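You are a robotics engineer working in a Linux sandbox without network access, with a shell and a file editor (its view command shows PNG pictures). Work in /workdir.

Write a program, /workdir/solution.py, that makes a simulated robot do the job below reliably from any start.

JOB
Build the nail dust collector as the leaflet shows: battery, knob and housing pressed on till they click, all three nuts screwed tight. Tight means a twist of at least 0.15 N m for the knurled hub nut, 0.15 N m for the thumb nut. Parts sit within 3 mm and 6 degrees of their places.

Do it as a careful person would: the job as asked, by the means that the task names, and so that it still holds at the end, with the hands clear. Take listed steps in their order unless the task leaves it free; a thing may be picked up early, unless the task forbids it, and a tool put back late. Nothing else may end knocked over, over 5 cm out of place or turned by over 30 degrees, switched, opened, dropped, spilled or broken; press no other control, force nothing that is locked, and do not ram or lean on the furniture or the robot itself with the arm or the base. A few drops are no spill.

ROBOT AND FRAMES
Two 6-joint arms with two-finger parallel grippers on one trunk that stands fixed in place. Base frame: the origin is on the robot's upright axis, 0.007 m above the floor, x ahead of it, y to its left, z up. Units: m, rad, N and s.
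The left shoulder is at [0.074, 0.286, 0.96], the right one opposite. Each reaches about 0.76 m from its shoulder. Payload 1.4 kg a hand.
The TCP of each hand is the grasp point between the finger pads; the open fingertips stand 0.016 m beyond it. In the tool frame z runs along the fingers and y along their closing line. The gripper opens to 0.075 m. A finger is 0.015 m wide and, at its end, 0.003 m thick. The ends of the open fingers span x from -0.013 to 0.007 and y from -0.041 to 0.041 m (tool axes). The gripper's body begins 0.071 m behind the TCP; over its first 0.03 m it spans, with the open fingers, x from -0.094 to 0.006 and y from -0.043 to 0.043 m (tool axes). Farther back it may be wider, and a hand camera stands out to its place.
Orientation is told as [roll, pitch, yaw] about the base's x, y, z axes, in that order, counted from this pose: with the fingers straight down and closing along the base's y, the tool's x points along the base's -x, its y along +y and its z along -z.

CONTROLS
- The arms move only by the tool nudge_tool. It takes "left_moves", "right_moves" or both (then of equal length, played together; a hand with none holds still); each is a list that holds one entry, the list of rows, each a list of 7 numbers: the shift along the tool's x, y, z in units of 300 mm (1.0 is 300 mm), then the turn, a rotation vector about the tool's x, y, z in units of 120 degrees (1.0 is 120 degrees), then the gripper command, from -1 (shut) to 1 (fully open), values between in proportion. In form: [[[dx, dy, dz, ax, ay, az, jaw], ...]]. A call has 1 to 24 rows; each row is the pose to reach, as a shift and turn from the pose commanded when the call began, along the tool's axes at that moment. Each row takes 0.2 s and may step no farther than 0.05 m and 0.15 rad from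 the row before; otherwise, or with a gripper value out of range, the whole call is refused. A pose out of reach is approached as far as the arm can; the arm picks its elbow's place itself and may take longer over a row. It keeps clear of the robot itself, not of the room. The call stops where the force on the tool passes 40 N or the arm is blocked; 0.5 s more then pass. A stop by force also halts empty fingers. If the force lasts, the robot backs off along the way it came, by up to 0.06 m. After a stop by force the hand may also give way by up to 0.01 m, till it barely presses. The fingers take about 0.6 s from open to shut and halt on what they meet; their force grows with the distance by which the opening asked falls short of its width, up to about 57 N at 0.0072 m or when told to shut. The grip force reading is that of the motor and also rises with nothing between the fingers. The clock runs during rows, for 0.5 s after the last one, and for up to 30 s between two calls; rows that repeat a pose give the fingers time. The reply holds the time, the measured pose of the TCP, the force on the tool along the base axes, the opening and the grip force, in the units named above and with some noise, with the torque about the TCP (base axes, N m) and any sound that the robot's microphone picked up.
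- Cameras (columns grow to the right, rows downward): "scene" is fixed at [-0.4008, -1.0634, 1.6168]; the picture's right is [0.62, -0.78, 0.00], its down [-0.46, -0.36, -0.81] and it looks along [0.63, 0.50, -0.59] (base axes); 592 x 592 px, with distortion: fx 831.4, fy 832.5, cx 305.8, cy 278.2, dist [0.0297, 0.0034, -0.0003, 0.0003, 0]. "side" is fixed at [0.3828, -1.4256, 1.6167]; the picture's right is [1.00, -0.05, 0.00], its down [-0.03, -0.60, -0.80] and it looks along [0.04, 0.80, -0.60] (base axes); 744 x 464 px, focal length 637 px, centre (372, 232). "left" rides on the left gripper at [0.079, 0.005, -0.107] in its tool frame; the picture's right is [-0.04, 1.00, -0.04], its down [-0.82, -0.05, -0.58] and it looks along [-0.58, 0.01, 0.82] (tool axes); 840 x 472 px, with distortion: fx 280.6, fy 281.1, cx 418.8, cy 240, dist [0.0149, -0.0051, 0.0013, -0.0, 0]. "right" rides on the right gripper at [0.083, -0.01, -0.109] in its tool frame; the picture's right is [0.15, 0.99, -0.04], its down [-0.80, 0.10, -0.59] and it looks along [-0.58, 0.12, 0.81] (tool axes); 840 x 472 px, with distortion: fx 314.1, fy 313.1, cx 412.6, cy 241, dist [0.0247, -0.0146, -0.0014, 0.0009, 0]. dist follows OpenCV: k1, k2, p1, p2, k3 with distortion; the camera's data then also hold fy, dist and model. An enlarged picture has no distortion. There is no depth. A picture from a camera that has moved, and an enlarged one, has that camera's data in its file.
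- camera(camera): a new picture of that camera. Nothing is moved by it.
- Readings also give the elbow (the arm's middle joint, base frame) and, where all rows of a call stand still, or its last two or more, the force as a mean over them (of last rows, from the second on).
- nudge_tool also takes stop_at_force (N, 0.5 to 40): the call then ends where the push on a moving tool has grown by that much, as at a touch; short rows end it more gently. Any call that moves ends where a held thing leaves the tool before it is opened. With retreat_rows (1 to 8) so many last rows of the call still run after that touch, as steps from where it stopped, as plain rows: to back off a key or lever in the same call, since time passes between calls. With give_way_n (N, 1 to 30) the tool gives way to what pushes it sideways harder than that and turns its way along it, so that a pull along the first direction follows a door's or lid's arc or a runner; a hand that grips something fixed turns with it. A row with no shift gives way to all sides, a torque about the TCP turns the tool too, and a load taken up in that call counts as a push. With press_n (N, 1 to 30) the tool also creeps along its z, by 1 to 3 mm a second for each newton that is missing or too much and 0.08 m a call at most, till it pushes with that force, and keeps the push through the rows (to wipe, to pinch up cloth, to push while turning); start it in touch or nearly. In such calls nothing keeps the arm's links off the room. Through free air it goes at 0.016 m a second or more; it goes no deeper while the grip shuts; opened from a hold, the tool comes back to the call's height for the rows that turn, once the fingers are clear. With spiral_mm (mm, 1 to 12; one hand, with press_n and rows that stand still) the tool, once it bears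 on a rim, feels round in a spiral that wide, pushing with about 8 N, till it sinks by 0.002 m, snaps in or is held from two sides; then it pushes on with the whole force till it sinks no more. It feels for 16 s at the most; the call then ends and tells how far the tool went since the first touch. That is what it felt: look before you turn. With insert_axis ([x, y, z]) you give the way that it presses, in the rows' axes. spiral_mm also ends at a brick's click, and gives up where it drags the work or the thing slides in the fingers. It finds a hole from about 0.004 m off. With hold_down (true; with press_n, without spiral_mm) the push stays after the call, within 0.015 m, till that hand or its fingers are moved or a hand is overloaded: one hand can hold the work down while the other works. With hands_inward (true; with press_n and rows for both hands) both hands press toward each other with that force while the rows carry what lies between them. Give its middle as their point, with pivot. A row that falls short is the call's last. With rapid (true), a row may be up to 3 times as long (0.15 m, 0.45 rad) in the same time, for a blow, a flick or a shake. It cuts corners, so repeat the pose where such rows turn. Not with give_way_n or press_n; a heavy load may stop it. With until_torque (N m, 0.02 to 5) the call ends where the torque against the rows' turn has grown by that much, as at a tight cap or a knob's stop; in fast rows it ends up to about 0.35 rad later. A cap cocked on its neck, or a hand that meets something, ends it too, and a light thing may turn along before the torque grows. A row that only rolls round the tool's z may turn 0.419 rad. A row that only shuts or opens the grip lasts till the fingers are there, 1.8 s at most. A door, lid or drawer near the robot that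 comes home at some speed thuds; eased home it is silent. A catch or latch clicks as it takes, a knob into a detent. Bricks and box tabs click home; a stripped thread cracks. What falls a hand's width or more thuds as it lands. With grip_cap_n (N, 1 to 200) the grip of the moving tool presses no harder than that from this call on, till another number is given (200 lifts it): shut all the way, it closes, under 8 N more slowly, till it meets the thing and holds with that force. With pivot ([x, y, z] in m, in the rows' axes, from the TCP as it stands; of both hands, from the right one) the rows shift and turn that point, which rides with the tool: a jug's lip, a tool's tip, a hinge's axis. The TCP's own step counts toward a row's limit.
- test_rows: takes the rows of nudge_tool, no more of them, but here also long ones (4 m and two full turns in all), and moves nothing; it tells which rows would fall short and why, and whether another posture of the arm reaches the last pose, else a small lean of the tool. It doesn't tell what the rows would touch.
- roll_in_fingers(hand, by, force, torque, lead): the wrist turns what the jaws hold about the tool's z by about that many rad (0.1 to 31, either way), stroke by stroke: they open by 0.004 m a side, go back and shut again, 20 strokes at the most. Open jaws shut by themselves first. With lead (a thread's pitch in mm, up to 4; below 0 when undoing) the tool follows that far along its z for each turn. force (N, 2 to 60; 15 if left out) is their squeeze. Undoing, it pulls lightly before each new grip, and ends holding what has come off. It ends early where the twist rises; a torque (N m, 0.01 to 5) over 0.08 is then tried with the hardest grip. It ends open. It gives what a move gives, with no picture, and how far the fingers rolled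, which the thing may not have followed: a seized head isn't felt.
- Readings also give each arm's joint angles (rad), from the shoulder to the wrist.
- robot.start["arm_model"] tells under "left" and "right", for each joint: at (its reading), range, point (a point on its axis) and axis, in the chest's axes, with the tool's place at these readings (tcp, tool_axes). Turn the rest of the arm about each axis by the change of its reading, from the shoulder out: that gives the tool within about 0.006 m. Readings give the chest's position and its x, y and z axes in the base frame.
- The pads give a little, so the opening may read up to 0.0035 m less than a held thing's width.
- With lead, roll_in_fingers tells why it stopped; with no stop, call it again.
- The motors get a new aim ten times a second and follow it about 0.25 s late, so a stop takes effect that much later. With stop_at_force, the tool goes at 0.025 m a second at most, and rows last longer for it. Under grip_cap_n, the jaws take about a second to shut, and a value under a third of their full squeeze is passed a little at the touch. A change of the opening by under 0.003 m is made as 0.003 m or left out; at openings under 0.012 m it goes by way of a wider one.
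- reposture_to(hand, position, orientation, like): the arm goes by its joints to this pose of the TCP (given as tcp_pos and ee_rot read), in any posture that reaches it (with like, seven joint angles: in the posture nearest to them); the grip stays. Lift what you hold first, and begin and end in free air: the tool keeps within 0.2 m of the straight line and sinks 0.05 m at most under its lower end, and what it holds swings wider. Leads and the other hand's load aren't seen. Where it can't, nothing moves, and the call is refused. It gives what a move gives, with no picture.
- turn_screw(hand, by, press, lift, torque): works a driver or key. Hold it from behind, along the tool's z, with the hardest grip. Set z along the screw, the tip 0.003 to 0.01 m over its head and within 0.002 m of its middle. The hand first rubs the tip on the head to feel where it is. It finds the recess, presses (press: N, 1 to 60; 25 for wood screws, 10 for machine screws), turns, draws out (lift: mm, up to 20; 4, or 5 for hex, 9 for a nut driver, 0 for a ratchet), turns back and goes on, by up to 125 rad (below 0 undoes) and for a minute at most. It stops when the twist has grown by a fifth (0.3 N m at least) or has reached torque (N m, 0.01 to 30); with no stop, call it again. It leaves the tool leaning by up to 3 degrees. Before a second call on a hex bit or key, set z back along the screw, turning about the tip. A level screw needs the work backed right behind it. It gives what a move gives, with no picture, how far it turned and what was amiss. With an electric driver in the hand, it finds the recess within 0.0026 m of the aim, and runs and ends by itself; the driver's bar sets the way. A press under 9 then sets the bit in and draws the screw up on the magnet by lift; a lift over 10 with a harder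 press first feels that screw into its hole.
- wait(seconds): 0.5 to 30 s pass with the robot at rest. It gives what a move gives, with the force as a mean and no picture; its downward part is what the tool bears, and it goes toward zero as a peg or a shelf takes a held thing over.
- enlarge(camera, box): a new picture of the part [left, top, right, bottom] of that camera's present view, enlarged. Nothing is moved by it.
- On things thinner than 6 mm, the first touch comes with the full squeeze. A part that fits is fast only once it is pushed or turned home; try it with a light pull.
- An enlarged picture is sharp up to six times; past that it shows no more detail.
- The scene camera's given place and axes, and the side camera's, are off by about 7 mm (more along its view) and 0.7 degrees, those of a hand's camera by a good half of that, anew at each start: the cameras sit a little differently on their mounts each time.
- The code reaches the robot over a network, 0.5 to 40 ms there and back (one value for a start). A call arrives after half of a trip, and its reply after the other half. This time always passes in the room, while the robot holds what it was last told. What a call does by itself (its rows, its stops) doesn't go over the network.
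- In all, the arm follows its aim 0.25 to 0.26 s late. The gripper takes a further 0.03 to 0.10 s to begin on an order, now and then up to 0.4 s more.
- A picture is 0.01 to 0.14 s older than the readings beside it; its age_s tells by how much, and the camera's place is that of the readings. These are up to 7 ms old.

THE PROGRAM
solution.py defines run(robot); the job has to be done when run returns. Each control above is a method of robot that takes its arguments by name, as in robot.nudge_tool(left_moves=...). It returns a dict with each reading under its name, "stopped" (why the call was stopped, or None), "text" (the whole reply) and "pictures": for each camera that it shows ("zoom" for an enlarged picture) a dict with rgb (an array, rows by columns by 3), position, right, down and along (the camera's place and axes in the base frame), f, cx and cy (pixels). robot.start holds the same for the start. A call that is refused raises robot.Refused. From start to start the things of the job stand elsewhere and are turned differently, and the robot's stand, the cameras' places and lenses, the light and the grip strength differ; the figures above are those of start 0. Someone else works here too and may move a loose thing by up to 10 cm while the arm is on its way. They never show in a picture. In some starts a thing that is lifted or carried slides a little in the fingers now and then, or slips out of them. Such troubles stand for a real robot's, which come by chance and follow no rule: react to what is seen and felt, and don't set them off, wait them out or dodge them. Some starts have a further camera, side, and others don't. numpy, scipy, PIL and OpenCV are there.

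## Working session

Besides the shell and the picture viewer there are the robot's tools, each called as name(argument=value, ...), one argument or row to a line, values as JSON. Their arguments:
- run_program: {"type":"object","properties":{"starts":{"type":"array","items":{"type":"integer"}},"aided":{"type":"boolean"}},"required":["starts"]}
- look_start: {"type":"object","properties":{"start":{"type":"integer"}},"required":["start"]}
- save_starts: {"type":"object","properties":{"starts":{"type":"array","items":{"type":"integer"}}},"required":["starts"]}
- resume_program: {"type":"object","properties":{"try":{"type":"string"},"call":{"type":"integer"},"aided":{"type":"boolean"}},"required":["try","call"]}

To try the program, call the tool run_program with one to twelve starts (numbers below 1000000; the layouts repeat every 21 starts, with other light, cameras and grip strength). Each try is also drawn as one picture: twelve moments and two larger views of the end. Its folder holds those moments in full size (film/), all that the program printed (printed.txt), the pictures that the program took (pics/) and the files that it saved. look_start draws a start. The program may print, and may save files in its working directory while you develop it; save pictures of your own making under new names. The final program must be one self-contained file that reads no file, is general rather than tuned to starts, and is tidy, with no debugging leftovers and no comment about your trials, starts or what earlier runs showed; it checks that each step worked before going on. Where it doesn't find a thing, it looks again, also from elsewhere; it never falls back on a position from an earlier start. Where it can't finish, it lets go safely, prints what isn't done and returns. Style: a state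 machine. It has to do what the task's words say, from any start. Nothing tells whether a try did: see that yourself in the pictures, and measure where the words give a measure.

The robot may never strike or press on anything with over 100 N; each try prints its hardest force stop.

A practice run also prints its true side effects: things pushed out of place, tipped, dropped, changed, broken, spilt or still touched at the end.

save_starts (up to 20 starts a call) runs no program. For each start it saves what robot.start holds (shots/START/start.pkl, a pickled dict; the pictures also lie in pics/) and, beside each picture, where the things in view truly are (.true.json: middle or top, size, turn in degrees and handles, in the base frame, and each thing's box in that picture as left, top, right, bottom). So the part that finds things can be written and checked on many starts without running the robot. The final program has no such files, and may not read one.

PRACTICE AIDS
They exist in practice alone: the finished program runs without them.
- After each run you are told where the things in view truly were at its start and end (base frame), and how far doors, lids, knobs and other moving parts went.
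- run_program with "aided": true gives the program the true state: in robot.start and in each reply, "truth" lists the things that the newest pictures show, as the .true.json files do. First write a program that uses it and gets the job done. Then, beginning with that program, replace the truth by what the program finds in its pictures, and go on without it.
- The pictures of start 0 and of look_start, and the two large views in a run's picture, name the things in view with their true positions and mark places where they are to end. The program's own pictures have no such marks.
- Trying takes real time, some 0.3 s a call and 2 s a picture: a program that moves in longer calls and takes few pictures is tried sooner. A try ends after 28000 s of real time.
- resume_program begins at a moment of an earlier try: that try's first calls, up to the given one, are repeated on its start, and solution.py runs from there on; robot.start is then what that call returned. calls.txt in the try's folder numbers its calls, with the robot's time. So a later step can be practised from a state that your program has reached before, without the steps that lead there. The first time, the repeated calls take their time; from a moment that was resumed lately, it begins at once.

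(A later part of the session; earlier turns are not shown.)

```bash
cd /workdir && cat src/70_hands.py src/45_motion.py
```

```text
# ---------------------------------------------------------------- what the hands can do

# Where a hand looks over the table from: swing inwards (degrees), reach and height (m), and tilt (degrees).
PARKED = {"right": (-30, 0.18, 0.08, 15), "left": (8, 0.18, 0.08, 15)}
LOOKOUTS = [{"right": (10, 0.26, 0.1, 15), "left": (45, 0.3, 0.1, 15)},
            {"right": (-10, 0.22, 0.06, 0), "left": (40, 0.26, 0.06, 0)},
            {"right": (-25, 0.28, 0.1, 15), "left": (15, 0.28, 0.1, 15)},
            {"left": PARKED["left"], "right": (40, 0.3, 0.06, 0)},
            {"left": PARKED["left"], "right": (15, 0.44, 0.06, 10)},
            PARKED]


class Hands:
    TOUCH, FIRM = 6.0, 31.0
    # The twist (N m) that is read of a tight nut, the wrist's own friction included, and that which ends a fast stroke.
    TIGHT, RUN_DOWN = 0.22, 0.25
    SOFT_SQUEEZE = 2.0 * MM
    # Where to try again, along and across the camera's view. Along it, a thing that catches too low seems too far off.
    PECKS = np.array([(0, 0), (1, 0), (-1, 0), (2, 0.5), (-2, -0.5), (0.5, -1.3), (-0.5, 1.3), (0, 0)]) * MM

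    def __init__(self, world, scout, planner):
        self.world, self.scout, self.planner = world, scout, planner

    def travel(self, arm, T, opening=None):
        aims = arm.aims_for(self.planner.path(arm, T, opening or arm.width))
        arm.move(aims + aims[-1:] * 2, opening)

    def stand(self, arm, stance):
        swing, reach, height, tilt = stance
        swing *= arm.sign * DEG
        T = pose(arm.base + rot_z(swing) @ (reach, 0, height), hand_axes(swing, tilt * DEG))
        if not arm.load and norm(gap(T, arm.T)[:3]) > 0.03:
            self.travel(arm, T, FULL_OPENING)

    def spread_out(self, stances):
        for side, stance in stances.items():
            self.stand(getattr(self.world, side), stance)

    def make_way(self, arm):
        self.spread_out({side: stance for side, stance in PARKED.items() if side != arm.side})

    def circle(self, arm, thing):
        """Looks at a thing from three sides, which tells much about the arm and the size of the kit."""
        self.make_way(arm)
        ahead, reach = heading(thing.middle - arm.base), min(0.42, distance_from(arm, thing.middle) - 0.08)
        for height, turn in ((0.16, -0.7), (0.11, 0.7), (0.12, 0.0)):
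            place = arm.base + rot_z(ahead) @ (reach, 0, thing.middle[2] + height - arm.base[2])
            self.travel(arm, pose(place, hand_axes(ahead + turn, 0.3)))
            self.world.find_fingers(arm)
            self.world.look(arm.camera, thing)

    def watch(self, arm, thing, landmarks=()):
        """Sees where a thing and at least one of the landmarks are. Looks again, and farther afield, if one is missed."""
        world, camera = self.world, arm.camera
        if arm.load and not arm.grips:
            raise Setback(f"the {thing.name} has slipped out of the fingers")
        if landmarks:
            world.chassis.loosen(spread((0.3, 0.3, 0), (0, 0, 0.15)))
        for doubt, margin in ((1, 0.04 if landmarks else 0.02), (3, 0.07)):
            view = world.snap(camera, thing.corners(), margin)
            marks = {mark: world.sight(camera, view, mark) for mark in landmarks}
            plain = 0.1 if True not in marks.values() else 0.4 * doubt
            adrift = any(marks[mark] is False and world.share_in_view(camera, view, mark) > plain for mark in landmarks)
            seen = world.sight_load(arm, view, doubt) if arm.load is thing else world.sight(camera, view, thing)
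            if seen and not adrift and (arm.load is not thing or self.pinched(arm)):
                return
            arm.doubt(2)
            if not seen and arm.load is not thing:
                thing.loosen(spread(5, 6))
            if adrift:
                world.chassis.loosen(spread((15, 15, 0), (0, 0, 6)))
        world.lose(world.chassis if adrift else thing)

    @staticmethod
    def pinched(arm):
        thing = arm.load
        return thing.shape.distance(apply(inv(thing.local), [PINCH, *(TIPS + PINCH)]) / thing.scale).min() < 1 * MM

    def inspect(self, arm, thing, afresh):
        """Sees how a loose thing lies."""
        def found(radius):
            return self.scout.examine(arm.camera, thing, thing.middle, radius + 0.4 * thing.shape.extent, 0.35)

        thing.loosen(spread((3, 3, 1), (0.5, 0.5, 2)))
        if not (afresh and thing.kind is not CHASSIS and found(0.015) or self.world.look(arm.camera, thing) or found(0.04)):
            self.scout.mistaken.append((thing.kind, thing.middle))
            self.world.lose(thing)

    @staticmethod
    def depth(thing, hand):
        """How far the fingertips are below a thing's top."""
        return max(0.0, thing.corners()[:, 2].max() - apply(hand, TIPS + PINCH)[:, 2].min())

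    def hover(self, move, height):
        return raised(move.hand, self.depth(move.thing, move.hand) + height)

    def grasp(self, move):
        """Takes a thing from just above it, lifts it and sees how it sits between the fingers."""
        arm, thing, planned = move.arm, move.thing, move.thing.middle

        def hand(above=0.0):
            return shifted(move.hand, thing.middle - planned + UP * above)

        arm.go(hand(3 * MM))
        for _ in range(3):
            if not self.world.hides(thing, arm.camera.T[:3, 3]):
                self.watch(arm, thing)
            miss = norm(gap(hand(), arm.T)[:2])
            arm.go(hand())
            if miss < 2.5 * MM:
                break
        if norm(gap(hand(), arm.T)[:3]) > 5 * MM:
            raise Setback(f"the hand did not get to the {thing.name}")
        if thing.kind is DAMPER:
            arm.pinch(move.width - self.SOFT_SQUEEZE)
        else:
            arm.jaws(0.0)
        if not arm.grips or abs(arm.width - move.width) > 6 * MM:
            raise Setback(f"the fingers missed the {thing.name}")
        thing.local = inv(thing.parent.T) @ shifted(move.source, thing.middle - planned)
        thing.attach(arm)
        arm.load = thing
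        thing.loosen(spread((0.5, 4, 0.3), (4, 1, 4)), pose(PINCH))
        thing.pin(inv(move.hand) @ move.source, spread((1e3, 0.5, 1e3), (1.5, 1e3, 1.5)))
        arm.rise(0.06 if thing.kind is CHASSIS else 0.03)
        if arm.force[2] < -self.TOUCH and thing.kind is not CHASSIS:
            raise Setback(f"the {thing.name} is caught on something")
        thing.loosen(spread(0.3, (0.3, 2, 0.3)), pose(PINCH))
        if thing.kind in (MOTOR, IMPELLER):
            thing.loosen(spread(0, (0, 0, 12)), thing.local)
        gripped = apply(inv(thing.local), PINCH)
        if not self.world.look(arm.camera, thing):
            self.watch(arm, thing)
        slide = apply(thing.local, gripped) - PINCH
        if norm(slide) > 5 * MM or thing.kind is DAMPER and slide @ arm.T[2, :3] < -2 * MM:
            raise Setback(f"the {thing.name} has slid between the fingers")

    def carry(self, arm, T):
        self.travel(arm, T @ inv(arm.load.local))

    @staticmethod
    def check_turn(thing, goal):
        if norm(gap(goal, thing.T)[3:]) > 9 * DEG:
            raise Setback(f"the {thing.name} has turned between the fingers")

    def touch_down(self, arm, goal):
        arm.go(raised(goal, 3 * MM) @ inv(arm.load.local))
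        if arm.load.kind is DAMPER:
            arm.go(raised(goal, -2.5 * MM) @ inv(arm.load.local))
        else:
            self.feel_down(arm)

    def feel_down(self, arm):
        touch = max(self.TOUCH - 1, min(arm.force[2], self.TOUCH) + 3)
        for _ in range(25):
            if arm.force[2] > touch:
                return
            arm.rise(-3 * MM)
        raise Setback(f"nothing bears the {arm.load.name}")

    def drag(self, arm, goal, thing, shift):
        """Lowers what is held over a thing, draws both over the table and lifts it off again."""
        start = raised(goal, -2.5 * MM) @ inv(arm.load.local)
        for share in (0, *np.linspace(0, 1, 8)):
            start = raised(start, 1.5 * MM * (arm.force[2] > self.TOUCH))
            arm.go(shifted(start, share * shift), pace=0.006)
        arm.go(shifted(arm.T, -8 * MM * unit(shift)))
        arm.rise(0.04)
        thing.put(self.world.table, shifted(thing.T, shift - 0.015 * unit(shift)), spread((10, 10, 1), 1))
        self.watch(arm, arm.load)

    def align(self, arm, seat, edge, aside):
        """Brings the held thing over its seat, just clear of an edge at this height, or higher if it catches there."""
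        thing, above, beside, miss = arm.load, edge + 3 * MM, math.inf, np.zeros(6)
        for slack in np.linspace(0.9, 1.8, 8) * MM * (2 if seat.fixing == RAM else 1):
            if arm.force[2] > self.TOUCH:
                arm.relax(3 * MM)
                above += 2 * MM
            self.watch(arm, thing, seat.landmarks)
            if seat.has_caught(thing):
                return
            goal = shifted(seat.nearest(thing.T, above), aside)
            self.check_turn(thing, goal)
            last, miss = miss[:2], gap(goal, thing.T)
            if norm(miss[:2]) < slack and abs(miss[2]) < 2 * MM and norm(miss[3:]) * max(0.05, thing.shape.extent) < slack:
                return
            lift = 2 * MM if norm(miss[:2]) > max(2 * MM, 0.8 * beside) else 0.0
            above, beside = above + lift, norm(miss[:2])
            if beside + norm(miss[3:]) * thing.shape.extent > 8 * MM:
                lift += 8 * MM
            overshot = miss[:2] @ last < -0.4 * last @ last
            arm.go(raised(goal, lift) @ inv(thing.local), 0.5 if overshot else 1.0 if norm(miss[:3]) > 3 * MM else 0.7)
        raise Setback(f"the {thing.name} could not be lined up")

    def sink(self, arm, seat, step, steer, aside=0.0):
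        """Moves the held thing down into its seat by a step, and somewhat towards its middle."""
        thing, most = arm.load, spread(1.5, 1.5)
        goal = shifted(seat.nearest(thing.T, seat.misfit(thing)[1]), aside)
        hand = nudged(thing.T, np.clip(gap(goal, thing.T) * steer, -most, most)) @ inv(thing.local)
        arm.go(raised(hand, -step), pace=0.003)
        self.watch(arm, thing, seat.landmarks)

    def lower(self, arm, seat):
        """Slides the held thing into its seat as far as it goes easily. Where it catches, it is tried a little aside."""
        thing, touches, touching, aside, soft = arm.load, 0, False, 0.0, seat.kind is DAMPER
        partway = seat.fixing in (CLICK, THREAD)
        rim = seat.mouth - (5 if soft else 3.5 if partway else 2.3) * MM
        bottom = rim - 2 * MM if soft else 1 * MM
        enough = rim if soft or partway else seat.proud
        self.align(arm, seat, seat.mouth, aside)
        for _ in range(36):
            above, grip = seat.misfit(thing)[1], thing.seen_from(arm.camera)
            touches += touching
            if above < bottom or touches > len(self.PECKS) or touching and above < enough:
                break
            if touching:
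                enough += 0.15 * MM * (seat.fixing == THREAD)
                peck = self.PECKS[touches - 1] * (1.0 if soft else 0.6 if above > rim else 0.35)
                peck[0] += soft * 0.7 * np.clip(seat.mouth - 1.2 * MM - above, -2 * MM, 3 * MM)
                aside = rot_z(heading(thing.middle - arm.camera.T[:3, 3])) @ (*peck, 0)
                arm.rise(max(0.0, arm.reading[2, 3] - arm.aim[2, 3]) + 2 * MM)
                self.align(arm, seat, seat.mouth if above > rim else above, aside)
            else:
                careful = seat.fixing != RAM and (above > rim or seat.fixing or soft)
                self.sink(arm, seat, min(3 * MM if careful else 6 * MM, above - bottom + 1.2 * MM), 0.6, aside)
            slid = np.any(np.abs(gap(thing.seen_from(arm.camera), grip)) > spread(0.8, 3))
            touching = arm.force[2] > (0.4 if soft else 1) * self.TOUCH or slid and seat.fixing != THREAD
        if seat.misfit(thing)[1] > enough:
            raise Setback(f"the {thing.name} did not go into its seat")

    def press(self, arm, seat):
        """Pushes till a click is heard. A part that may have shot past its catch is eased back through it."""
        for _ in range(18):
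            if arm.clicked or arm.force[2] > self.FIRM:
                break
            self.sink(arm, seat, 2.5 * MM, np.repeat([0.0, 0.6 * (seat.fixing == CLICK)], 3))
        arm.relax()
        for _ in range(16):
            if arm.clicked:
                return
            arm.rise(0.7 * MM)
        raise Setback(f"no click was heard under the {arm.load.name}")

    def let_go(self, arm, bearer):
        thing = arm.load
        if arm.force[2] > 4:
            arm.relax()
        arm.jaws(arm.width + RELEASE_GAP + 1 * MM)
        thing.attach(bearer)
        arm.load = None
        thing.loosen(spread((2, 2, 4), 3))
        arm.rise(self.depth(thing, arm.T) + 0.012, 0.008)
        arm.move([arm.aim])

    def tighten(self, arm, aims):
        """Bears down and turns on in small steps. Tells whether the twist came well over tight, or stayed over it."""
        grip, surplus = inv(aims[0]) @ raised(arm.aim, -3 * MM), 0.0
        for (A, B), share in itertools.product(zip(aims, aims[1:]), (0.5, 1.0)):
            arm.move([nudged(A, share * gap(B, A)) @ grip] * 2)
            surplus = (surplus + arm.twist - self.TIGHT) * (arm.twist > self.TIGHT)
            if surplus > self.TIGHT:
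                break
        arm.rise(2.5 * MM)
        return surplus > self.TIGHT

    def turn(self, arm, seat, holds):
        """Gives a nut one stroke. Tells how far it went with ease, whether the twist rose, and whether it is tight."""
        nut, opening = seat.thing, arm.opening

        def reached():
            return int(np.argmin([norm(gap(aim, arm.reading)[3:]) for aim in aims]))

        for _ in range(4):
            nut.loosen(spread((0, 0, 0.7), 0))
            self.watch(arm, nut, seat.landmarks)
            hands = seat.pose(seat.misfit(nut)[1]) @ holds
            miss = norm(gap(hands[0], arm.T)[:2])
            arm.go(hands[0])
            if miss < 2 * MM:
                break
        aims = [raised(aim, -1.5 * MM) for aim in arm.aims_for(inverse(arm.base, hands))]
        arm.jaws(0.0)
        if abs(arm.width - nut.kind.grips[0][1] * nut.scale) > 4 * MM:
            raise Setback(f"the fingers missed the {nut.name}")
        stopped = bool(arm.play(aims[1:], until_torque=self.RUN_DOWN))
        easy = reached()
        tight = stopped and self.tighten(arm, aims[easy:])
        arm.jaws(opening)
        if stopped:
            arm.aim = arm.reading
        arm.move([raised(aim, 3.5 * MM) for aim in aims[reached()::-1] + aims[:1]])
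        axis = pose(nut.seen_from(self.world.table)[:3, 3])
        self.world.chassis.loosen(spread((1.5, 1.5, 0), (0, 0, 4 if stopped else 0.5)), axis)
        return easy * norm(gap(holds[0], holds[1])[3:]), stopped, tight


# ---------------------------------------------------------------- moving an arm

class Setback(Exception):
    """A step did not go as planned."""


class Arm(Posed):
    """An arm's readings and commands. T is where its tool is believed to be in truth."""
    OFFSET = np.array([20, 20, 20, 25, 25, 50]) * 1e-3
    SLACK = np.array([2.5, 1.2, 1.5, 4, 4, 6]) * 1e-3
    SAG = np.array([3, 4, 12]) * 1e-3
    SLACK_TRAVEL = np.array([0.01, 0.1, 0.1, 0.05, 0.02, 0.02])

    def __init__(self, robot, belief, side):
        self.robot, self.belief, self.side = robot, belief, side
        self.sign = 1 if side == "right" else -1
        chest, model = np.array(robot.start["chest position"]), robot.start["arm_model"][side]
        self.base = chest + (0.06, -0.3 * self.sign, 0.0)
        self.faults = np.zeros(15)
        self.states = belief.enlist(self, np.concatenate([self.OFFSET, self.SLACK, self.SAG]))
        self.q, self.force, self.opening, self.load, self.clicked = None, np.zeros(3), FULL_OPENING, None, False
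        self.read(robot.start)
        U, _, V = np.linalg.svd(np.array(model["tool_axes"]).T)
        self.note(pose(chest + model["tcp"], U @ V))
        self.aim = self.reading
        self.camera = Camera(belief, side, robot.start["pictures"][side], self)

    def read(self, reply):
        roll, pitch, yaw = reply[self.side + "_ee_rot"]
        self.note(pose(reply[self.side + "_tcp_pos"], rot_z(yaw) @ rot_y(pitch) @ rot_x(roll) @ rot_y(math.pi)))
        self.width, self.squeeze = reply[self.side + "_gripper_width"], reply[self.side + "_grip_force"]
        self.grips = self.width > 0.4 * MM and self.squeeze > 0.6
        heard = str(reply.get("heard"))
        self.clicked = (self.clicked or "snap" in heard or "click" in heard) and "pop" not in heard
        self.twist = reply[self.side + "_ft_torque"][2]
        before, self.force = self.force, np.array(reply[self.side + "_contact_force"])
        self.doubt(max(0.0, norm(self.force - before) - 3) / 4)

    def doubt(self, times):
        """The joints may have given way by so many times their slack."""
        slack = self.states[6:12]
        self.belief.P[slack, slack] += (times * self.SLACK) ** 2

    def note(self, reading):
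        """Takes a new reading of the tool's pose. What was known of the joints' slack fades as they move."""
        q = inverse(self.base, reading)
        if self.q is not None:
            moved = np.abs(q - self.q)
            kept = np.exp(-(moved + 0.1 * moved.max()) / self.SLACK_TRAVEL)
            slack, P = self.states[6:12], self.belief.P
            self.faults[6:12] *= kept
            P[slack] *= kept[:, None]
            P[:, slack] *= kept
            P[slack, slack] += (1 - kept ** 2) * self.SLACK ** 2
        self.reading, self.q = reading, q
        self.effect = self.fault_effect(q)
        self.correct(0.0)

    def fault_effect(self, q):
        """How offsets, slack and sag under the arm's own weight add to the joint angles."""
        _, points, axes = forward(self.base, q)
        middles = [(points[1] + points[2]) / 2, (points[2] + points[3]) / 2, points[4] + 0.04 * axes[5]]
        weights = [-14.4 * UP, -9.6 * UP, -14.4 * UP]
        effect = np.hstack([np.eye(6), np.eye(6), np.zeros((6, 3))])
        for i in range(3):
            effect[i + 1, 12 + i] = np.cross(middles[i:] - points[i + 1], weights[i:]).sum(0) @ axes[1]
        return effect

    def correct(self, change):
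        self.faults += change
        self.true_q = self.q + self.effect @ self.faults
        self.T = forward(self.base, self.true_q)[0]

    def jacobian(self):
        T, points, axes = forward(self.base, self.true_q)
        J = np.zeros((6, Belief.SIZE))
        J[:, self.states] = np.vstack([np.cross(axes, T[:3, 3] - points).T, axes.T]) @ self.effect
        return J

    def within_reach(self, T):
        q = inverse(self.base, T)
        bent = q + max(0.0, JOINT_LOW[2] - q[2]) * np.array([0, -0.49, 1, -0.51, 0, 0])
        return T if leeway(q) > 0 else forward(self.base, np.clip(bent, JOINT_LOW, JOINT_HIGH))[0]

    def aims_for(self, postures):
        """The commands that lead the arm, which is now in free air, through these true joint angles."""
        lag = inverse(self.base, self.aim) - self.q
        return [forward(self.base, q + lag - self.fault_effect(q) @ self.faults)[0] for q in postures]

    def play(self, aims, opening=None, pace=0.045, **options):
        """Commands these poses one after the other, by pace (m) a row. Tells why it was stopped, if it was."""
        self.opening = self.opening if opening is None else min(opening, FULL_OPENING)
        aims = dense([self.aim] + [self.within_reach(aim) for aim in aims], pace)
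        for first in range(0, len(aims), 18):
            steps = [inv(self.aim) @ aim for aim in aims[first:first + 18]]
            rows = [[*(S[:3, 3] / 0.3), *(rot_log(S[:3, :3]) / (120 * DEG)), 2 * self.opening / FULL_OPENING - 1]
                    for S in steps]
            reply = self.robot.nudge_tool(**{self.side + "_moves": [np.array(rows).tolist()]}, **options)
            self.read(reply)
            self.aim = self.reading if reply["stopped"] else aims[first + len(steps) - 1]
            if reply["stopped"]:
                return reply["stopped"]
        return None

    def move(self, aims, opening=None, pace=0.045):
        """The robot may take a light grip for a lost one. While the fingers still feel the thing, the move goes on."""
        for _ in range(4):
            stopped = self.play(aims, opening, pace)
            if not (stopped and "left the tool" in stopped and self.opening and self.grips):
                break
            aims = aims[np.argmin([norm(gap(aim, self.reading)[:3]) for aim in aims]):]
        if stopped:
            raise Setback(f"the {self.side} arm was stopped: {stopped}")

    def rise(self, dz, pace=0.015):
        self.move([raised(self.aim, dz)], pace=pace)

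    def relax(self, dz=0.0):
        """Ends whatever push the tool gives, and rises by so much."""
        self.move([raised(self.reading, dz)] * 2, pace=0.006)

    def go(self, T, gain=1.0, pace=0.01):
        """Moves the tool straight towards a true pose, and lets it come to rest."""
        self.move([nudged(self.aim, gap(T, self.T) * gain)] * 3, pace=pace)

    def jaws(self, opening):
        if self.play([self.aim] * (3 if opening else 1), opening):
            self.play([self.aim] * 2, opening)

    def pinch(self, opening):
        """Closes the fingers lightly on a soft thing, at about this opening. If they overshoot, they start afresh."""
        for attempt in range(8):
            if attempt:
                self.jaws(opening + (6 + attempt) * MM)
            for _ in range(5):
                before = self.width
                if not self.play([self.aim] * 10, opening) and abs(self.width - before) < 0.15 * MM:
                    break
            if self.width > opening - 0.3 * MM:
                if 1.7 < self.squeeze < 8:
                    return
                opening += 0.4 * MM if self.squeeze > 1.7 else -0.15 * MM


def dense(poses, pace=0.045):
    """The poses after the first, with as many between them as the rows' limits need."""
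    rows = []
    for A, B in zip(poses, poses[1:]):
        d = gap(B, A)
        count = int(max(norm(d[:3]) / pace, norm(d[3:]) / 0.145)) + 1
        rows += [nudged(A, d * (k + 1) / count) for k in range(count)]
    return rows
```

```bash
cd /workdir && cat lg && cat runs/044_start370/printed.txt | head -20; echo; cat runs/044_start376/printed.txt | head -20; grep -n -i "setback\|slid\|did not get" runs/044_start370/my.txt | head; grep -n -i "setback\|slid\|did not get" runs/044_start376/my.txt | head
```

```text
#!/usr/bin/env python3
"""lg RUN_START first last [regex]: log lines of these calls"""
import sys,re
r,s=sys.argv[1].split('_'); a,b=int(sys.argv[2]),int(sys.argv[3]); pat=sys.argv[4] if len(sys.argv)>4 else ''
for l in open(f'/workdir/runs/{r}_start{s}/my.txt'):
    m=re.match(r'\[(\d+) (p\d+) \d+s\]',l)
    if m and a<=int(m[1])<=b and re.search(pat,l):
        l=l[m.end():]; l=re.sub(r' M \[.*?\]','',l) if 'M' not in pat else l
        print(m[1],m[2],re.sub(r'\s+',' ',l.replace(',','')).replace('[ ','[').replace(' ]',']')[:150])
INSERT: INJECTED
INSERT: INJECTED
GRASP: the housing has slid between the fingers
GRASP: the housing has slid between the fingers
GRASP: the hand did not get to the housing
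SET_DOWN: the grille has turned between the fingers
The dust collector is built.

GRASP: the hand did not get to the battery
The dust collector is built.
301:[170 p87 158s] SETBACK insert INJECTED
310:[174 p87 163s] SETBACK insert INJECTED
1121:[615 p238 726s] SETBACK grasp the housing has slid between the fingers
1156:[646 p255 796s] SETBACK grasp the housing has slid between the fingers
1195:[681 p273 864s] SETBACK grasp the hand did not get to the housing
1434:[798 p320 986s] SETBACK set_down the grille has turned between the fingers
186:[99 p62 94s] SETBACK grasp the hand did not get to the battery
```

```bash
cd /workdir && cat src/25_parts.py src/22_hand.py && cat exp/dev.py
```

```text
# ---------------------------------------------------------------- the kit, in mm at its nominal size

FAN_X, POST, PLATE_TOP, POD_TOP, BAY_FLOOR, STUD_Y = -28, 40, 12, 32.9, 19, 71
BAY, KNOB_SHAFT = (68, 26), (68.2, -36)


def span(half, middle=0.0):
    return middle - half, middle + half


def quarter_turns(x=0.0, first=0.0):
    return [pose((x, 0, 0), rot_z(first + k * math.pi / 2)) for k in range(4)]


def chassis_shape():
    s = Shape(2.5)
    s.box(span(94), span(64), (0, 2), SLATE, edges="")
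    s.box(span(100), span(70), (1, PLATE_TOP - 0.1), SLATE, 3.4)
    s.box((41, 95.3), span(58.9), (PLATE_TOP - 0.5, POD_TOP), GREY, 0.4, edges="y")
    s.box((46.15, 90.15), span(64.05), (PLATE_TOP - 0.5, POD_TOP), GREY, 0.4, edges="x")
    for x, y in itertools.product((46.15, 90.15), span(58.9)):
        s.cylinder(x, y, (PLATE_TOP, POD_TOP), 5.15, GREY, edges="z")
    s.patch((49.8, 85.4), (2.4, 48.4), POD_TOP, HOLE)
    s.pin(*KNOB_SHAFT, (POD_TOP, 43.7))
    for place in quarter_turns(FAN_X):
        s.pin(*apply(place, (POST, POST, 0))[:2], (PLATE_TOP, 33.75))
        foot, shoulder, ridge = (apply(place, rectangle(span(x, 55.55), span(y), z))
                                 for x, y, z in ((2.12, 19.85, PLATE_TOP), (2.12, 19.85, 17.5), (0.97, 19.1, 20.75)))
        s.prism(foot, shoulder, WHITE, edges="bz")
        s.prism(shoulder, ridge, WHITE, edges="tz")
    return s.done()


def housing_shape():
    s = Shape(3)
    for k, place in enumerate(quarter_turns()):
        s.box((58, 62), span(62), (0, 72), GREY, 0.5, "yz" if k % 2 else "y", place)
        s.box((54, 58), span(40), (59, 62), GREY, 0.0, "", place)
        for i in range(-4, 5):
            s.patch((-28.4, -6.7), span(2.4, 11.05 * i), 62, BLACK, place @ pose(R=rot_y(math.pi / 2)))
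    for k in (-1, 1):
        s.box(span(12), (k * 61, k * 80), (62, 72), GREY, 1.0)
        s.pin(0, k * STUD_Y, (72, 88.7))
    return s.done()


def filter_shape():
    s = Shape(2.5)
    for place in quarter_turns():
        s.box((53.3, 57.3), span(57.3), (0, 10), BLACK, 0.6, "y", place)
    s.box(span(53.3), span(53.3), (0, 8), WHITE, edges="")
    for k in (-1, 1):
        s.box(span(1.4, k * 35), span(16), (0, 26), BLACK, 0.6)
    return s.done()


def grille_shape():
    s = Shape(2.5)
    for k in (-1, 1):
        s.box(span(62), (k * 56, k * 62), (0, 4), PINK, 0.6, "x")
        s.box((k * 53.2, k * 62), span(57), (0, 4), PINK, 0.6, "y")
        s.box(span(12), (k * 59, k * 80), (0, 4), PINK, 1.2)
        s.hole(0, k * STUD_Y, 4, 3.6)
    for i in range(-3, 4):
        s.box(span(3, 14 * i), span(57), (0, 4), PINK, 0.6, "y")
    s.box(span(6), span(30), (4, 18), PINK, 3)
    return s.done()


def motor_shape():
    s = Shape(1.5)
    for place in quarter_turns(first=math.pi / 4):
        x, y, _ = apply(place, (POST * math.sqrt(2), 0, 0))
        s.box((16, 50.5), span(5), (0, 3.65), BLACK, 0.6, "x", place)
        s.cylinder(x, y, (0, 3.6), 8, BLACK, bevel=0.5)
        s.hole(x, y, 3.6, 3.5, material=CREASE)
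    s.cylinder(0, 0, (0, 18.2), 17.3, STEEL, edges="tz", bevel=0.6)
    s.pin(0, 0, (18.2, 46.8))
    return s.done()


def impeller_shape():
    s = Shape(1.5)
    s.cylinder(0, 0, (0, 18), 16, GREEN, bevel=0.5)
    s.hole(0, 0, 18, 3.35)
    s.hole(0, 0, 0, 3.35, -1)
    for k in range(6):
        s.box((14, 46.8), span(9.8), (0.3, 1), GREEN, 0.3, place=pose((0, 0, 5.5), rot_z(k * math.pi / 3) @ rot_x(24 * DEG)))
    return s.done()


def battery_shape():
    s = Shape(1.5)
    s.box(span(16.9), span(22.85), (0, 30.8), BLACK, 1.5, "bz")
    s.box(span(16.9), span(22.85), (27.3, 43.3), GREEN, 3.5, "tz")
    for place, (x, y) in zip(quarter_turns(), [(16.9, 21), (22.85, 15)] * 2):
        s.border(*apply(place, [(x, -y, 30.8), (x, y, 30.8)]), place[:3, 0], -UP, GREEN)
    return s.done()


def knob_shape():
    s = Shape(0.7)
    s.cylinder(0, 0, (0, 14.2), 11.1, PINK, edges="bz", bevel=1.0)
    s.cylinder(0, 0, (13, 14.2), 11.1, PINK, edges="t")
    s.cylinder(0, 0, (14.2, 16.4), 11.1, PINK, 9.1, edges="t")
    s.hole(0, 0, 0, 3.35, -1)
    return s.done()


def ring_shape(radius, height, material):
    s = Shape(0.6)
    s.cylinder(0, 0, (0, height), radius, material, bevel=radius / 20)
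    s.hole(0, 0, height, 3.35)
    s.hole(0, 0, 0, 3.35, -1)
    return s.done()


def leaflet_shape():
    s = Shape(6, creases=False)
    s.box(span(210), (0, 297), (-2, 0), PAPER, place=pose((0, -70, 2), rot_x(62 * DEG)))
    return s.done()


# ---------------------------------------------------------------- the hand, in mm in the tool frame

# Sections of a finger: z, front x, back x, and its inner and outer face counted from the opening.
FINGER = [(16.2, 6.3, -2.6, 0.6, 1.9), (14.7, 7.0, -5.5, 0.0, 2.8), (-10.5, 6.5, -27.7, 0.6, 7.6),
          (-16.5, 6.9, -33.0, 1.1, 9.5), (-47.2, 6.9, -66.0, 3.5, 22.4), (-53.6, 8.3, -87.7, 2.7, 23.7)]
PINCH = np.array([0.0, 0.0, 10 * MM])
FULL_OPENING = 0.075


@functools.lru_cache(maxsize=None)
def hand_shape(opening, body=True, tips=True, fine=False):
    s = Shape(1.0, creases=False)
    for k in (-1, 1):
        rings = [[(x, k * (opening / 2 + y), z) for x, y in ((f, i), (f, o), (b, i + 0.6 * (o - i)), (b, i))]
                 for z, f, b, i, o in FINGER[0 if tips else 3:]]
        for j, (low, high) in enumerate(zip(rings[1:], rings)):
            s.spacing = (1.2 if j else 0.25) if fine else 12
            s.prism(low, high, BLACK, edges="z" if j else "zt")
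    if body:
        s.spacing = 30
        s.box((-94, 8), (-62, 62), (-101, -60), BLACK)
        s.box((-78, -10), (-34, 34), (-200, -101), BLACK)
        s.box((-10, 80), (-8, 8), (-125, -100), BLACK, edges="x")
        s.box((-16, 16), (-20, 20), (-16, 16), BLACK, place=pose((81, 0, -108), rot_y(-35 * DEG)))
    return s.done()

import pickle, sys, traceback, os, time as _time
np.set_printoptions(precision=1, suppress=True, linewidth=220)
START = int(os.getcwd().split('start')[-1].split('_')[0]) if 'start' in os.getcwd() else 0
class Recorder:
    def __init__(s, robot):
        s._r = robot; s.start = robot.start; s.Refused = robot.Refused; s.truth = robot.start.get('truth')
        s._f = open('log.pkl', 'wb'); s._save('start', {}, robot.start); s.n = 0; s.real = 0; s.pics = 0; s.t = 0; s.last = robot.start
        global REC, OUT, FITS; REC = s; OUT = open('my.txt', 'w'); FITS = open('fits.pkl', 'wb')
    def _save(s, name, kw, r):
        d = dict(r); d['pictures'] = {k: {a: b for a, b in v.items() if a != 'rgb'} for k, v in r['pictures'].items()}
        pickle.dump((name, kw, d), s._f); s._f.flush()
    def __getattr__(s, name):
        def f(**kw):
            if os.path.exists('/workdir/STOP') or _time.time() - T0 > LIMIT: say('TIMEOUT'); raise Quit
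            t = _time.time(); s.n += 1
            r = getattr(s._r, name)(**kw); s.real += _time.time() - t; s._save(name, kw, r); s.pics += len(r['pictures'])
            if r.get('truth'): s.truth = r['truth']
            if 'time' in r:
                s.t = r['time']; s.last = r
                extra = {k: v for k, v in r.items() if k not in s.start and k != 'truth' and not any(x in k for x in ('mean force', 'joints allow', 'stops so', 'stopped'))}
                h = 'left' if 'left_moves' in kw else 'right'; rows = kw.get(h + '_moves', [[]])[0]
                say('     mv', h[0], len(rows), 'F', r[h + '_contact_force'], 'M', r[h + '_ft_torque'], 'w', round(r[h + '_gripper_width'] * 1e3, 1), r[h + '_grip_force'], 'z', r[h + '_tcp_pos'][2])
                if r['stopped'] or extra: say('   CALL', name, '|', r['stopped'], extra)
            return r
        return f
class Quit(BaseException): pass
T0 = _time.time(); LIMIT = 9000
def say(*a):
    print(f'[{REC.n} p{REC.pics} {REC.t:.0f}s]', *a, file=OUT, flush=True)
TRUE = {'collector chassis': CHASSIS, 'fan housing': HOUSING, 'pleated filter': FILTER, 'top grille': GRILLE, 'fan motor': MOTOR, 'impeller': IMPELLER, 'battery pack': BATTERY, 'speed knob': KNOB, 'fan damper': DAMPER, 'knurled hub nut': HUB_NUT, 'thumb nut': THUMB_NUT}
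def truth_of(thing):
    c = [t for t in (REC.truth or []) if TRUE.get(t['name']) is thing.kind]
    return min(c, key=lambda t: norm(np.array(t['centre']) - thing.middle)) if c else None
def err(thing):
    t = truth_of(thing)
    return f"err {(thing.middle - t['centre']) * 1e3} tilt {lean(thing.T) / DEG:.0f}/{t['tilt']}" if t else f'tilt {lean(thing.T) / DEG:.0f}'
def wrapm(cls, name):
    def deco(g):
        f = getattr(cls, name); setattr(cls, name, lambda self, *a, **k: g(f, self, *a, **k))
    return deco
ALL = []
@wrapm(Fit, '__init__')
def _(f, self, *a, **k): f(self, *a, **k); ALL.append(self)
_match = World.match
def _m(*a): World.last = _match(*a); return World.last
World.match = staticmethod(_m)
@wrapm(World, 'accept')
def _(f, self, camera, frame, fit): World.last = fit; f(self, camera, frame, fit)
@wrapm(World, 'sight')
def _(f, self, camera, view, thing, *a):
    World.last = None; ref = camera.parent or camera; before = thing.seen_from(ref); ok = f(self, camera, view, thing, *a); F = World.last
    if F:
        say('    sight', camera.name[0], thing.name, 'ok' if ok else 'NO', '%.2f sh %.2f su %.0f' % (F.score, F.share, F.surprise), gap(thing.seen_from(ref), before) * 1e3, err(thing))
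        pickle.dump((REC.pics, thing.name, thing.scale, F.T, F.score, ok), FITS); FITS.flush()
    return ok
@wrapm(World, 'sight_load')
def _(f, self, arm, view, slip):
    ALL.clear(); ok = f(self, arm, view, slip); t = arm.load
    if not ALL: return ok
    t.still = ALL[0]; say('    held', t.name, 'ok' if ok else 'NO', '%.2f/%.2f' % (t.still.score, t.score), err(t))
    pickle.dump((REC.pics, t.name, t.scale, t.seen_from(arm.camera), t.still.score, ok), FITS); return ok
@wrapm(Scout, 'examine')
def _(f, self, camera, thing, place, *a, **k):
    ALL.clear(); ok = f(self, camera, thing, place, *a, **k); F = World.last if ok else max(ALL, key=lambda x: x.score * min(1, x.share / .7), default=None)
    say('    exam', camera.name, thing.name, 'ok' if ok else 'NO', F and '%.2f sh %.2f' % (F.score, F.share), place * 1e3, err(thing) if ok else '')
    if F: pickle.dump((REC.pics, thing.name, thing.scale, F.T, F.score, ok), FITS); FITS.flush()
    return ok
@wrapm(Hands, 'watch')
def _(f, self, arm, thing, landmarks=(), **k):
    f(self, arm, thing, landmarks, **k)
    if landmarks and JOB.seat:
        d = inv(JOB.seat.nearest(thing.T)) @ thing.T; say('   fit', gap(thing.T, JOB.seat.nearest(thing.T)) * 1e3, 'lag', gap(arm.aim, arm.reading)[:3] * 1e3, 'F', arm.force)
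def _state(name):
    @wrapm(Job, name)
    def _(f, self):
        m = self.move; s = self.seat
        say('STATE', name, s and s.kind.name, *([m.thing.name, m.arm.side, 'cost %.1f' % m.cost, 'seat' if m.seat else m.goal[:2, 3] * 1e3, 'r %.2f' % distance_from(m.arm, m.thing.middle), 'tilt %.0f' % (math.acos(-m.hand[2, 2].clip(-1, 1)) / DEG), 'w %.0f' % (m.width * 1e3)] if name in ('approach', 'carry') else []),
            *(['scale %.3f cpu %.0f real %.0f' % (self.world.belief.scale, _time.process_time(), _time.time() - T0)] if name in ('choose', 'finish') else []))
        try: return f(self)
        except Setback as e: say('SETBACK', name, e); raise
        except Exception: say('SETBACK BUG', traceback.format_exc()); raise
for _s in State:
    if _s.name != 'END': _state(_s.name.lower())
def run(robot):
    global JOB
    JOB = Job(Recorder(robot))
    JOB.MOST_SETBACKS = 5
    try: JOB.run()
    except Quit: print('quit')
    say('END', sum(s.done for s in JOB.seats), len(JOB.seats))
SKIP, UPTO = 0, 15
@wrapm(Job, 'survey')
def _(f, self):
    r = f(self)
    for s in self.seats[:SKIP]: s.done = True
    return r
@wrapm(Job, 'choose')
def _(f, self):
    if UPTO < 15 and all(s.done for s in self.seats[:UPTO]): raise Quit
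    return f(self)
```

```bash
cd /workdir && ./lg 044_370 596 700 | cut -c1-140 | head -150
```

```text
596 p230  mv r 4 F [2.4 1.2 -0.6] w 33.9 0.0 z 0.812 
597 p230  mv r 3 F [-0.8 0.8 -1.3] w 33.9 0.0 z 0.8413 
597 p230  STATE choose housing scale 1.023 cpu 66 real 1518 
597 p230  STATE approach housing housing left cost 4.2 [505. 15.] r 0.58 tilt 21 w 8 
598 p230  mv r 18 F [0.9 -0.4 1.1] w 74.6 0.1 z 1.0338 
599 p230  mv r 4 F [0.3 0.6 0.9] w 74.6 0.1 z 1.0386 
600 p230  mv l 14 F [-1.3 0.7 0.7] w 24.0 0.0 z 0.9174 
601 p231  exam left housing ok 0.88 sh 0.79 [598. 84.1 785.3] err [5. 6.7 -1.9] tilt 0/0 
602 p231  mv l 4 F [2.8 -1.5 1.3] w 24.0 0.0 z 0.8747 
603 p232  sight l housing ok 0.89 sh 0.63 su 5 [6.2 -1.6 0.9 5.1 1.3 0.9] err [1.1 6.8 -2.8] tilt 1/0 
603 p232  STATE grasp housing 
604 p232  mv l 9 F [0.1 0.5 1.2] w 24.0 0.0 z 0.8118 
605 p233  sight l housing ok 0.84 sh 0.56 su 2 [2.9 -0.9 0.4 0.6 5.2 1.6] err [-0.3 7.2 -3.2] tilt 0/0 
606 p233  mv l 3 F [2.2 -0.2 -0.1] w 24.0 0.0 z 0.8046 
607 p234  sight l housing ok 0.82 sh 0.56 su 1 [0.1 -1.2 -0.2 1.5 -0.4 1.3] err [-0.6 6.8 -3.1] tilt 0/0 
608 p234  mv l 3 F [3.2 -1.0 -0.7] w 24.0 0.1 z 0.8083 
609 p235  sight l housing ok 0.83 sh 0.58 su 3 [0.4 -2.1 -0.3 1.7 0.1 2.5] err [-0.9 6.4 -3.] tilt 0/0 
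610 p235  mv l 3 F [2.3 -1.0 0.6] w 24.0 0.0 z 0.8098 
611 p235  mv l 1 F [4.5 -0.3 1.9] w 7.7 58.6 z 0.8084 
612 p235  mv l 3 F [2.5 -0.4 -2.1] w 3.5 58.5 z 0.8371 
613 p236  sight l housing NO 0.16 sh 0.66 su 9 [0. 0. 0. 0. 0. 0.] err [3.1 4.7 22.7] tilt 0/3 
614 p237  sight l housing NO 0.27 sh 0.65 su 30 [0. 0. 0. 0. 0. 0.] err [3.8 4.5 22.3] tilt 0/3 
614 p237  held housing NO 0.08/0.83 err [3.8 4.5 22.3] tilt 0/3 
615 p238  sight l housing ok 0.83 sh 0.76 su 15 [14. 0.6 21.8 -36.6 2.1 8.5] err [-1.2 4.8 -2.7] tilt 2/3 
615 p238  held housing ok 0.11/0.83 err [-1.2 4.8 -2.7] tilt 2/3 
615 p238  SETBACK grasp the housing has slid between the fingers 
615 p238  STATE recover housing 
616 p238  mv r 0 F [0.7 -0.5 0.7] w 74.6 0.1 z 1.0386 
617 p238  mv l 2 F [-4.3 0.3 -3.2] w 3.2 58.9 z 0.836 
618 p238  mv l 1 F [2.8 0.0 -0.8] w 3.2 58.7 z 0.8323 
619 p238  mv l 1 F [0.1 1.0 4.1] w 3.2 59.0 z 0.8302 
620 p238  mv l 1 F [3.9 -0.5 6.6] w 3.2 59.1 z 0.83 
621 p238  mv l 3 F [0.7 -0.6 0.1] w 12.2 0.1 z 0.8261 
622 p238  mv l 9 F [-3.7 1.0 -1.2] w 12.2 0.0 z 0.8965 
622 p238  STATE search housing 
627 p243  exam side housing NO 0.40 sh 0.49 [539.4 -623. 789.7] 
628 p244  exam side housing NO 0.34 sh 0.71 [507.4 -453. 790.8] 
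629 p245  exam scene housing NO 0.49 sh 0.52 [643.1 140.1 734.4] 
630 p246  exam left housing NO 0.42 sh 0.76 [642.9 75.3 751.5] 
631 p247  exam right housing NO 0.40 sh 0.78 [660.8 122.3 746.8] 
632 p248  exam side housing ok 0.87 sh 0.91 [577.6 131.2 746.3] err [-2.3 3.2 -1.3] tilt 0/0 
632 p248  STATE choose housing scale 1.023 cpu 118 real 1658 
632 p248  STATE approach housing housing left cost 4.7 [505. 15.] r 0.57 tilt 28 w 8 
633 p248  mv l 5 F [-0.7 0.3 -0.5] w 24.3 0.1 z 0.9162 
634 p249  exam left housing ok 0.87 sh 0.70 [591.7 87.2 785.7] err [0.2 6.5 -1.5] tilt 0/0 
635 p249  mv l 3 F [5.2 -2.7 -0.2] w 24.3 0.1 z 0.8765 
636 p250  sight l housing ok 0.78 sh 0.80 su 0 [1. -0.4 -0.1 1.8 0.6 0.3] err [-0.5 6.6 -1.6] tilt 0/0 
636 p250  STATE grasp housing 
637 p250  mv l 9 F [-1.9 1.5 0.3] w 24.3 0.0 z 0.8147 
638 p251  sight l housing ok 0.78 sh 0.66 su 1 [0.5 -2. 0.1 1.6 -1.1 2.4] err [-1. 6. -1.6] tilt 0/0 
639 p251  mv l 3 F [-2.8 2.3 0.2] w 24.3 0.1 z 0.8086 
640 p252  sight l housing ok 0.77 sh 0.66 su 0 [0.2 0.1 0.1 -0. -0.1 0.1] err [-1. 6.2 -1.7] tilt 0/0 
641 p252  mv l 3 F [-2.7 0.7 0.4] w 24.3 0.1 z 0.8098 
642 p252  mv l 1 F [2.6 -2.0 1.3] w 7.7 59.2 z 0.8082 
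643 p252  mv l 3 F [1.9 -2.0 -0.8] w 3.2 59.0 z 0.8344 
644 p253  sight l housing NO 0.18 sh 0.66 su 2 [0. 0. 0. 0. 0. 0.] err [1.6 4.2 23.1] tilt 1/1 
645 p254  sight l housing NO 0.18 sh 0.65 su 1 [0. 0. 0. 0. 0. 0.] err [1.6 4.2 23.] tilt 1/1 
645 p254  held housing NO 0.10/0.77 err [1.6 4.2 23.] tilt 1/1 
646 p255  sight l housing ok 0.81 sh 0.75 su 10 [13.1 0.7 19.6 14.6 -4.1 4.8] err [-0.6 5.8 0.] tilt 1/1 
646 p255  held housing ok 0.09/0.81 err [-0.6 5.8 0.] tilt 1/1 
646 p255  SETBACK grasp the housing has slid between the fingers 
646 p255  STATE recover housing 
647 p255  mv r 0 F [1.3 0.5 1.0] w 74.6 0.0 z 1.0386 
648 p255  mv l 2 F [-1.2 0.7 -1.3] w 3.2 58.9 z 0.8343 
649 p255  mv l 1 F [-0.4 -1.4 1.0] w 3.2 59.6 z 0.8329 
650 p255  mv l 1 F [-1.6 0.4 1.8] w 3.2 58.9 z 0.8309 
651 p255  mv l 1 F [-0.7 -0.2 7.9] w 3.2 59.5 z 0.83 
652 p255  mv l 3 F [-0.8 0.6 2.0] w 12.2 0.0 z 0.8286 
653 p255  mv l 9 F [-4.3 2.3 -0.7] w 12.2 0.1 z 0.8969 
653 p255  STATE recount housing 
654 p255  mv l 14 F [0.0 -0.7 1.2] w 74.9 0.1 z 1.0443 
655 p256  sight l grille ok 0.87 sh 0.61 su 0 [-0.5 1. 1.2 -0.8 0.4 -1.3] err [-0.9 6.3 -1.4] tilt 0/0 
656 p257  sight l filter ok 0.86 sh 0.73 su 1 [0.4 -0.6 -0.5 1.4 1.7 -1.] err [0. 5.1 -2.3] tilt 0/0 
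657 p258  sight l thumb nut ok 0.91 sh 0.79 su 1 [-0.2 -0.1 0. 3.2 -0.5 2.3] err [-0.5 4. -2.] tilt 0/0 
658 p259  sight l thumb nut ok 0.89 sh 1.00 su 2 [-0.1 -0. 0.2 -0.4 1.7 -1.9] err [-1.3 4.6 -1.1] tilt 0/0 
658 p259  STATE search housing 
663 p264  exam side housing NO 0.31 sh 0.72 [507.4 -453. 790.9] 
664 p265  exam scene housing NO 0.48 sh 0.47 [613.9 125.8 729.9] 
665 p266  exam side housing ok 0.87 sh 0.91 [570.2 127. 749.9] err [-3. 4.2 -1.3] tilt 0/0 
665 p266  STATE choose housing scale 1.023 cpu 156 real 1764 
665 p266  STATE approach housing housing left cost 4.6 [505. 15.] r 0.57 tilt 14 w 8 
666 p266  mv l 16 F [-1.3 -0.1 -0.6] w 24.0 0.1 z 1.0341 
666 p266  CALL nudge_tool | None {'left hand out of reach approached as far as the arm can': 'row 8 (row 8: joint 4 at its end (1 is at the 
667 p267  exam left housing ok 0.88 sh 0.82 [584. 88.2 785.7] err [-0.5 4.4 -1.5] tilt 0/0 
668 p267  mv l 9 F [-0.5 0.7 -0.2] w 24.0 0.0 z 0.8271 
669 p268  sight l housing ok 0.75 sh 0.59 su 0 [-1.5 -0.2 0.2 -1.8 -4.6 -0.5] err [-1.2 3.6 -1.4] tilt 0/0 
670 p268  mv l 7 F [2.0 0.6 -0.3] w 24.0 0.1 z 0.8565 
671 p269  sight l housing ok 0.79 sh 0.54 su 0 [-0.9 0.5 -0.4 -1.2 -3. -2.] err [-1.3 3.3 -1.1] tilt 0/0 
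672 p269  mv l 5 F [2.3 -0.7 -0.6] w 24.0 0.2 z 0.8496 
673 p270  sight l housing ok 0.77 sh 0.62 su 0 [1.8 -0.3 -0.3 0.6 2.3 1.] err [-1.2 4.6 -1.2] tilt 0/0 
674 p270  mv l 7 F [-4.3 1.2 -1.5] w 24.0 0.1 z 0.853 
674 p270  STATE grasp housing 
675 p270  mv l 7 F [0.6 -0.5 1.1] w 24.0 0.1 z 0.8141 
676 p271  sight l housing ok 0.80 sh 0.69 su 0 [1.3 -0.1 -0.1 -0.3 0.4 -1.] err [-1.3 5.1 -1.2] tilt 0/0 
677 p271  mv l 3 F [-2.1 1.3 0.9] w 24.0 0.0 z 0.8107 
678 p272  sight l housing ok 0.79 sh 0.67 su 2 [-2.3 -0.5 0.7 1.3 -1.2 4.2] err [-1.5 4.5 -1.3] tilt 0/0 
679 p272  mv l 3 F [-2.0 1.1 -0.3] w 24.0 0.1 z 0.8094 
680 p273  sight l housing ok 0.78 sh 0.66 su 0 [-0.7 -0.1 0.3 0.2 -0.4 0.9] err [-1.6 4.4 -1.3] tilt 0/0 
681 p273  mv l 3 F [-0.5 0.0 -0.3] w 24.0 0.0 z 0.8097 
681 p273  SETBACK grasp the hand did not get to the housing 
681 p273  STATE recover housing 
682 p273  mv r 0 F [1.0 0.0 0.2] w 74.6 0.0 z 1.0386 
683 p273  mv l 18 F [1.4 -1.6 0.1] w 24.0 0.0 z 0.8894 
684 p273  mv l 11 F [-0.1 -0.8 -1.0] w 24.0 0.0 z 0.9333 
685 p273  mv l 3 F [1.8 -0.2 0.2] w 33.0 0.0 z 0.9338 
686 p273  mv l 1 F [1.3 -1.1 -0.6] w 33.0 0.1 z 0.9349 
686 p273  STATE choose housing scale 1.023 cpu 161 real 1797 
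686 p273  STATE approach housing housing left cost 4.7 [505. 15.] r 0.57 tilt 7 w 8 
687 p273  mv l 18 F [2.5 -0.9 -0.6] w 24.0 0.2 z 0.9195 
688 p273  mv l 4 F [1.4 -0.4 -0.3] w 24.0 0.0 z 0.9148 
689 p274  exam left housing ok 0.87 sh 0.72 [585.4 88.4 785.7] err [1.9 9.7 -1.1] tilt 0/0 
690 p274  mv l 5 F [5.0 -2.4 1.0] w 24.0 0.2 z 0.8729 
691 p275  sight l housing ok 0.84 sh 0.62 su 3 [4. 2.4 1.2 2.9 1.5 4.6] err [-0.7 7.1 -2.] tilt 0/0 
692 p275  mv l 3 F [-3.3 0.5 -0.5] w 24.0 0.0 z 0.8729 
693 p276  sight l housing ok 0.83 sh 0.71 su 1 [3.6 0.4 -0.2 -2.1 4.9 4.7] err [-0.8 5.3 -2.1] tilt 0/0 
693 p276  STATE grasp housing 
694 p276  mv l 9 F [1.3 -0.3 1.3] w 24.0 0.1 z 0.8112 
695 p277  sight l housing ok 0.82 sh 0.60 su 2 [2.4 1.9 0.5 -1.3 0.5 4.3] err [-2.3 4.5 -2.3] tilt 0/0 
696 p277  mv l 3 F [0.2 0.6 0.4] w 24.0 0.0 z 0.8046 
697 p277  mv l 1 F [-2.5 -0.8 -0.2] w 7.7 59.2 z 0.8033 
698 p277  mv l 3 F [3.7 -0.5 -2.2] w 7.7 59.0 z 0.8321 
699 p278  sight l housing ok 0.72 sh 0.70 su 1 [-1.7 -0. 0.1 3.4 0.2 -2.] err [-2.4 5.1 -1.] tilt 0/1 
699 p278  STATE carry housing housing left cost 3.9 [505. 15.] r 0.56 tilt 7 w 8 
700 p278  mv l 5 F [1.4 -0.4 -0.9] w 3.5 59.8 z 0.8262 
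700 p278  STATE set_down housing 
```

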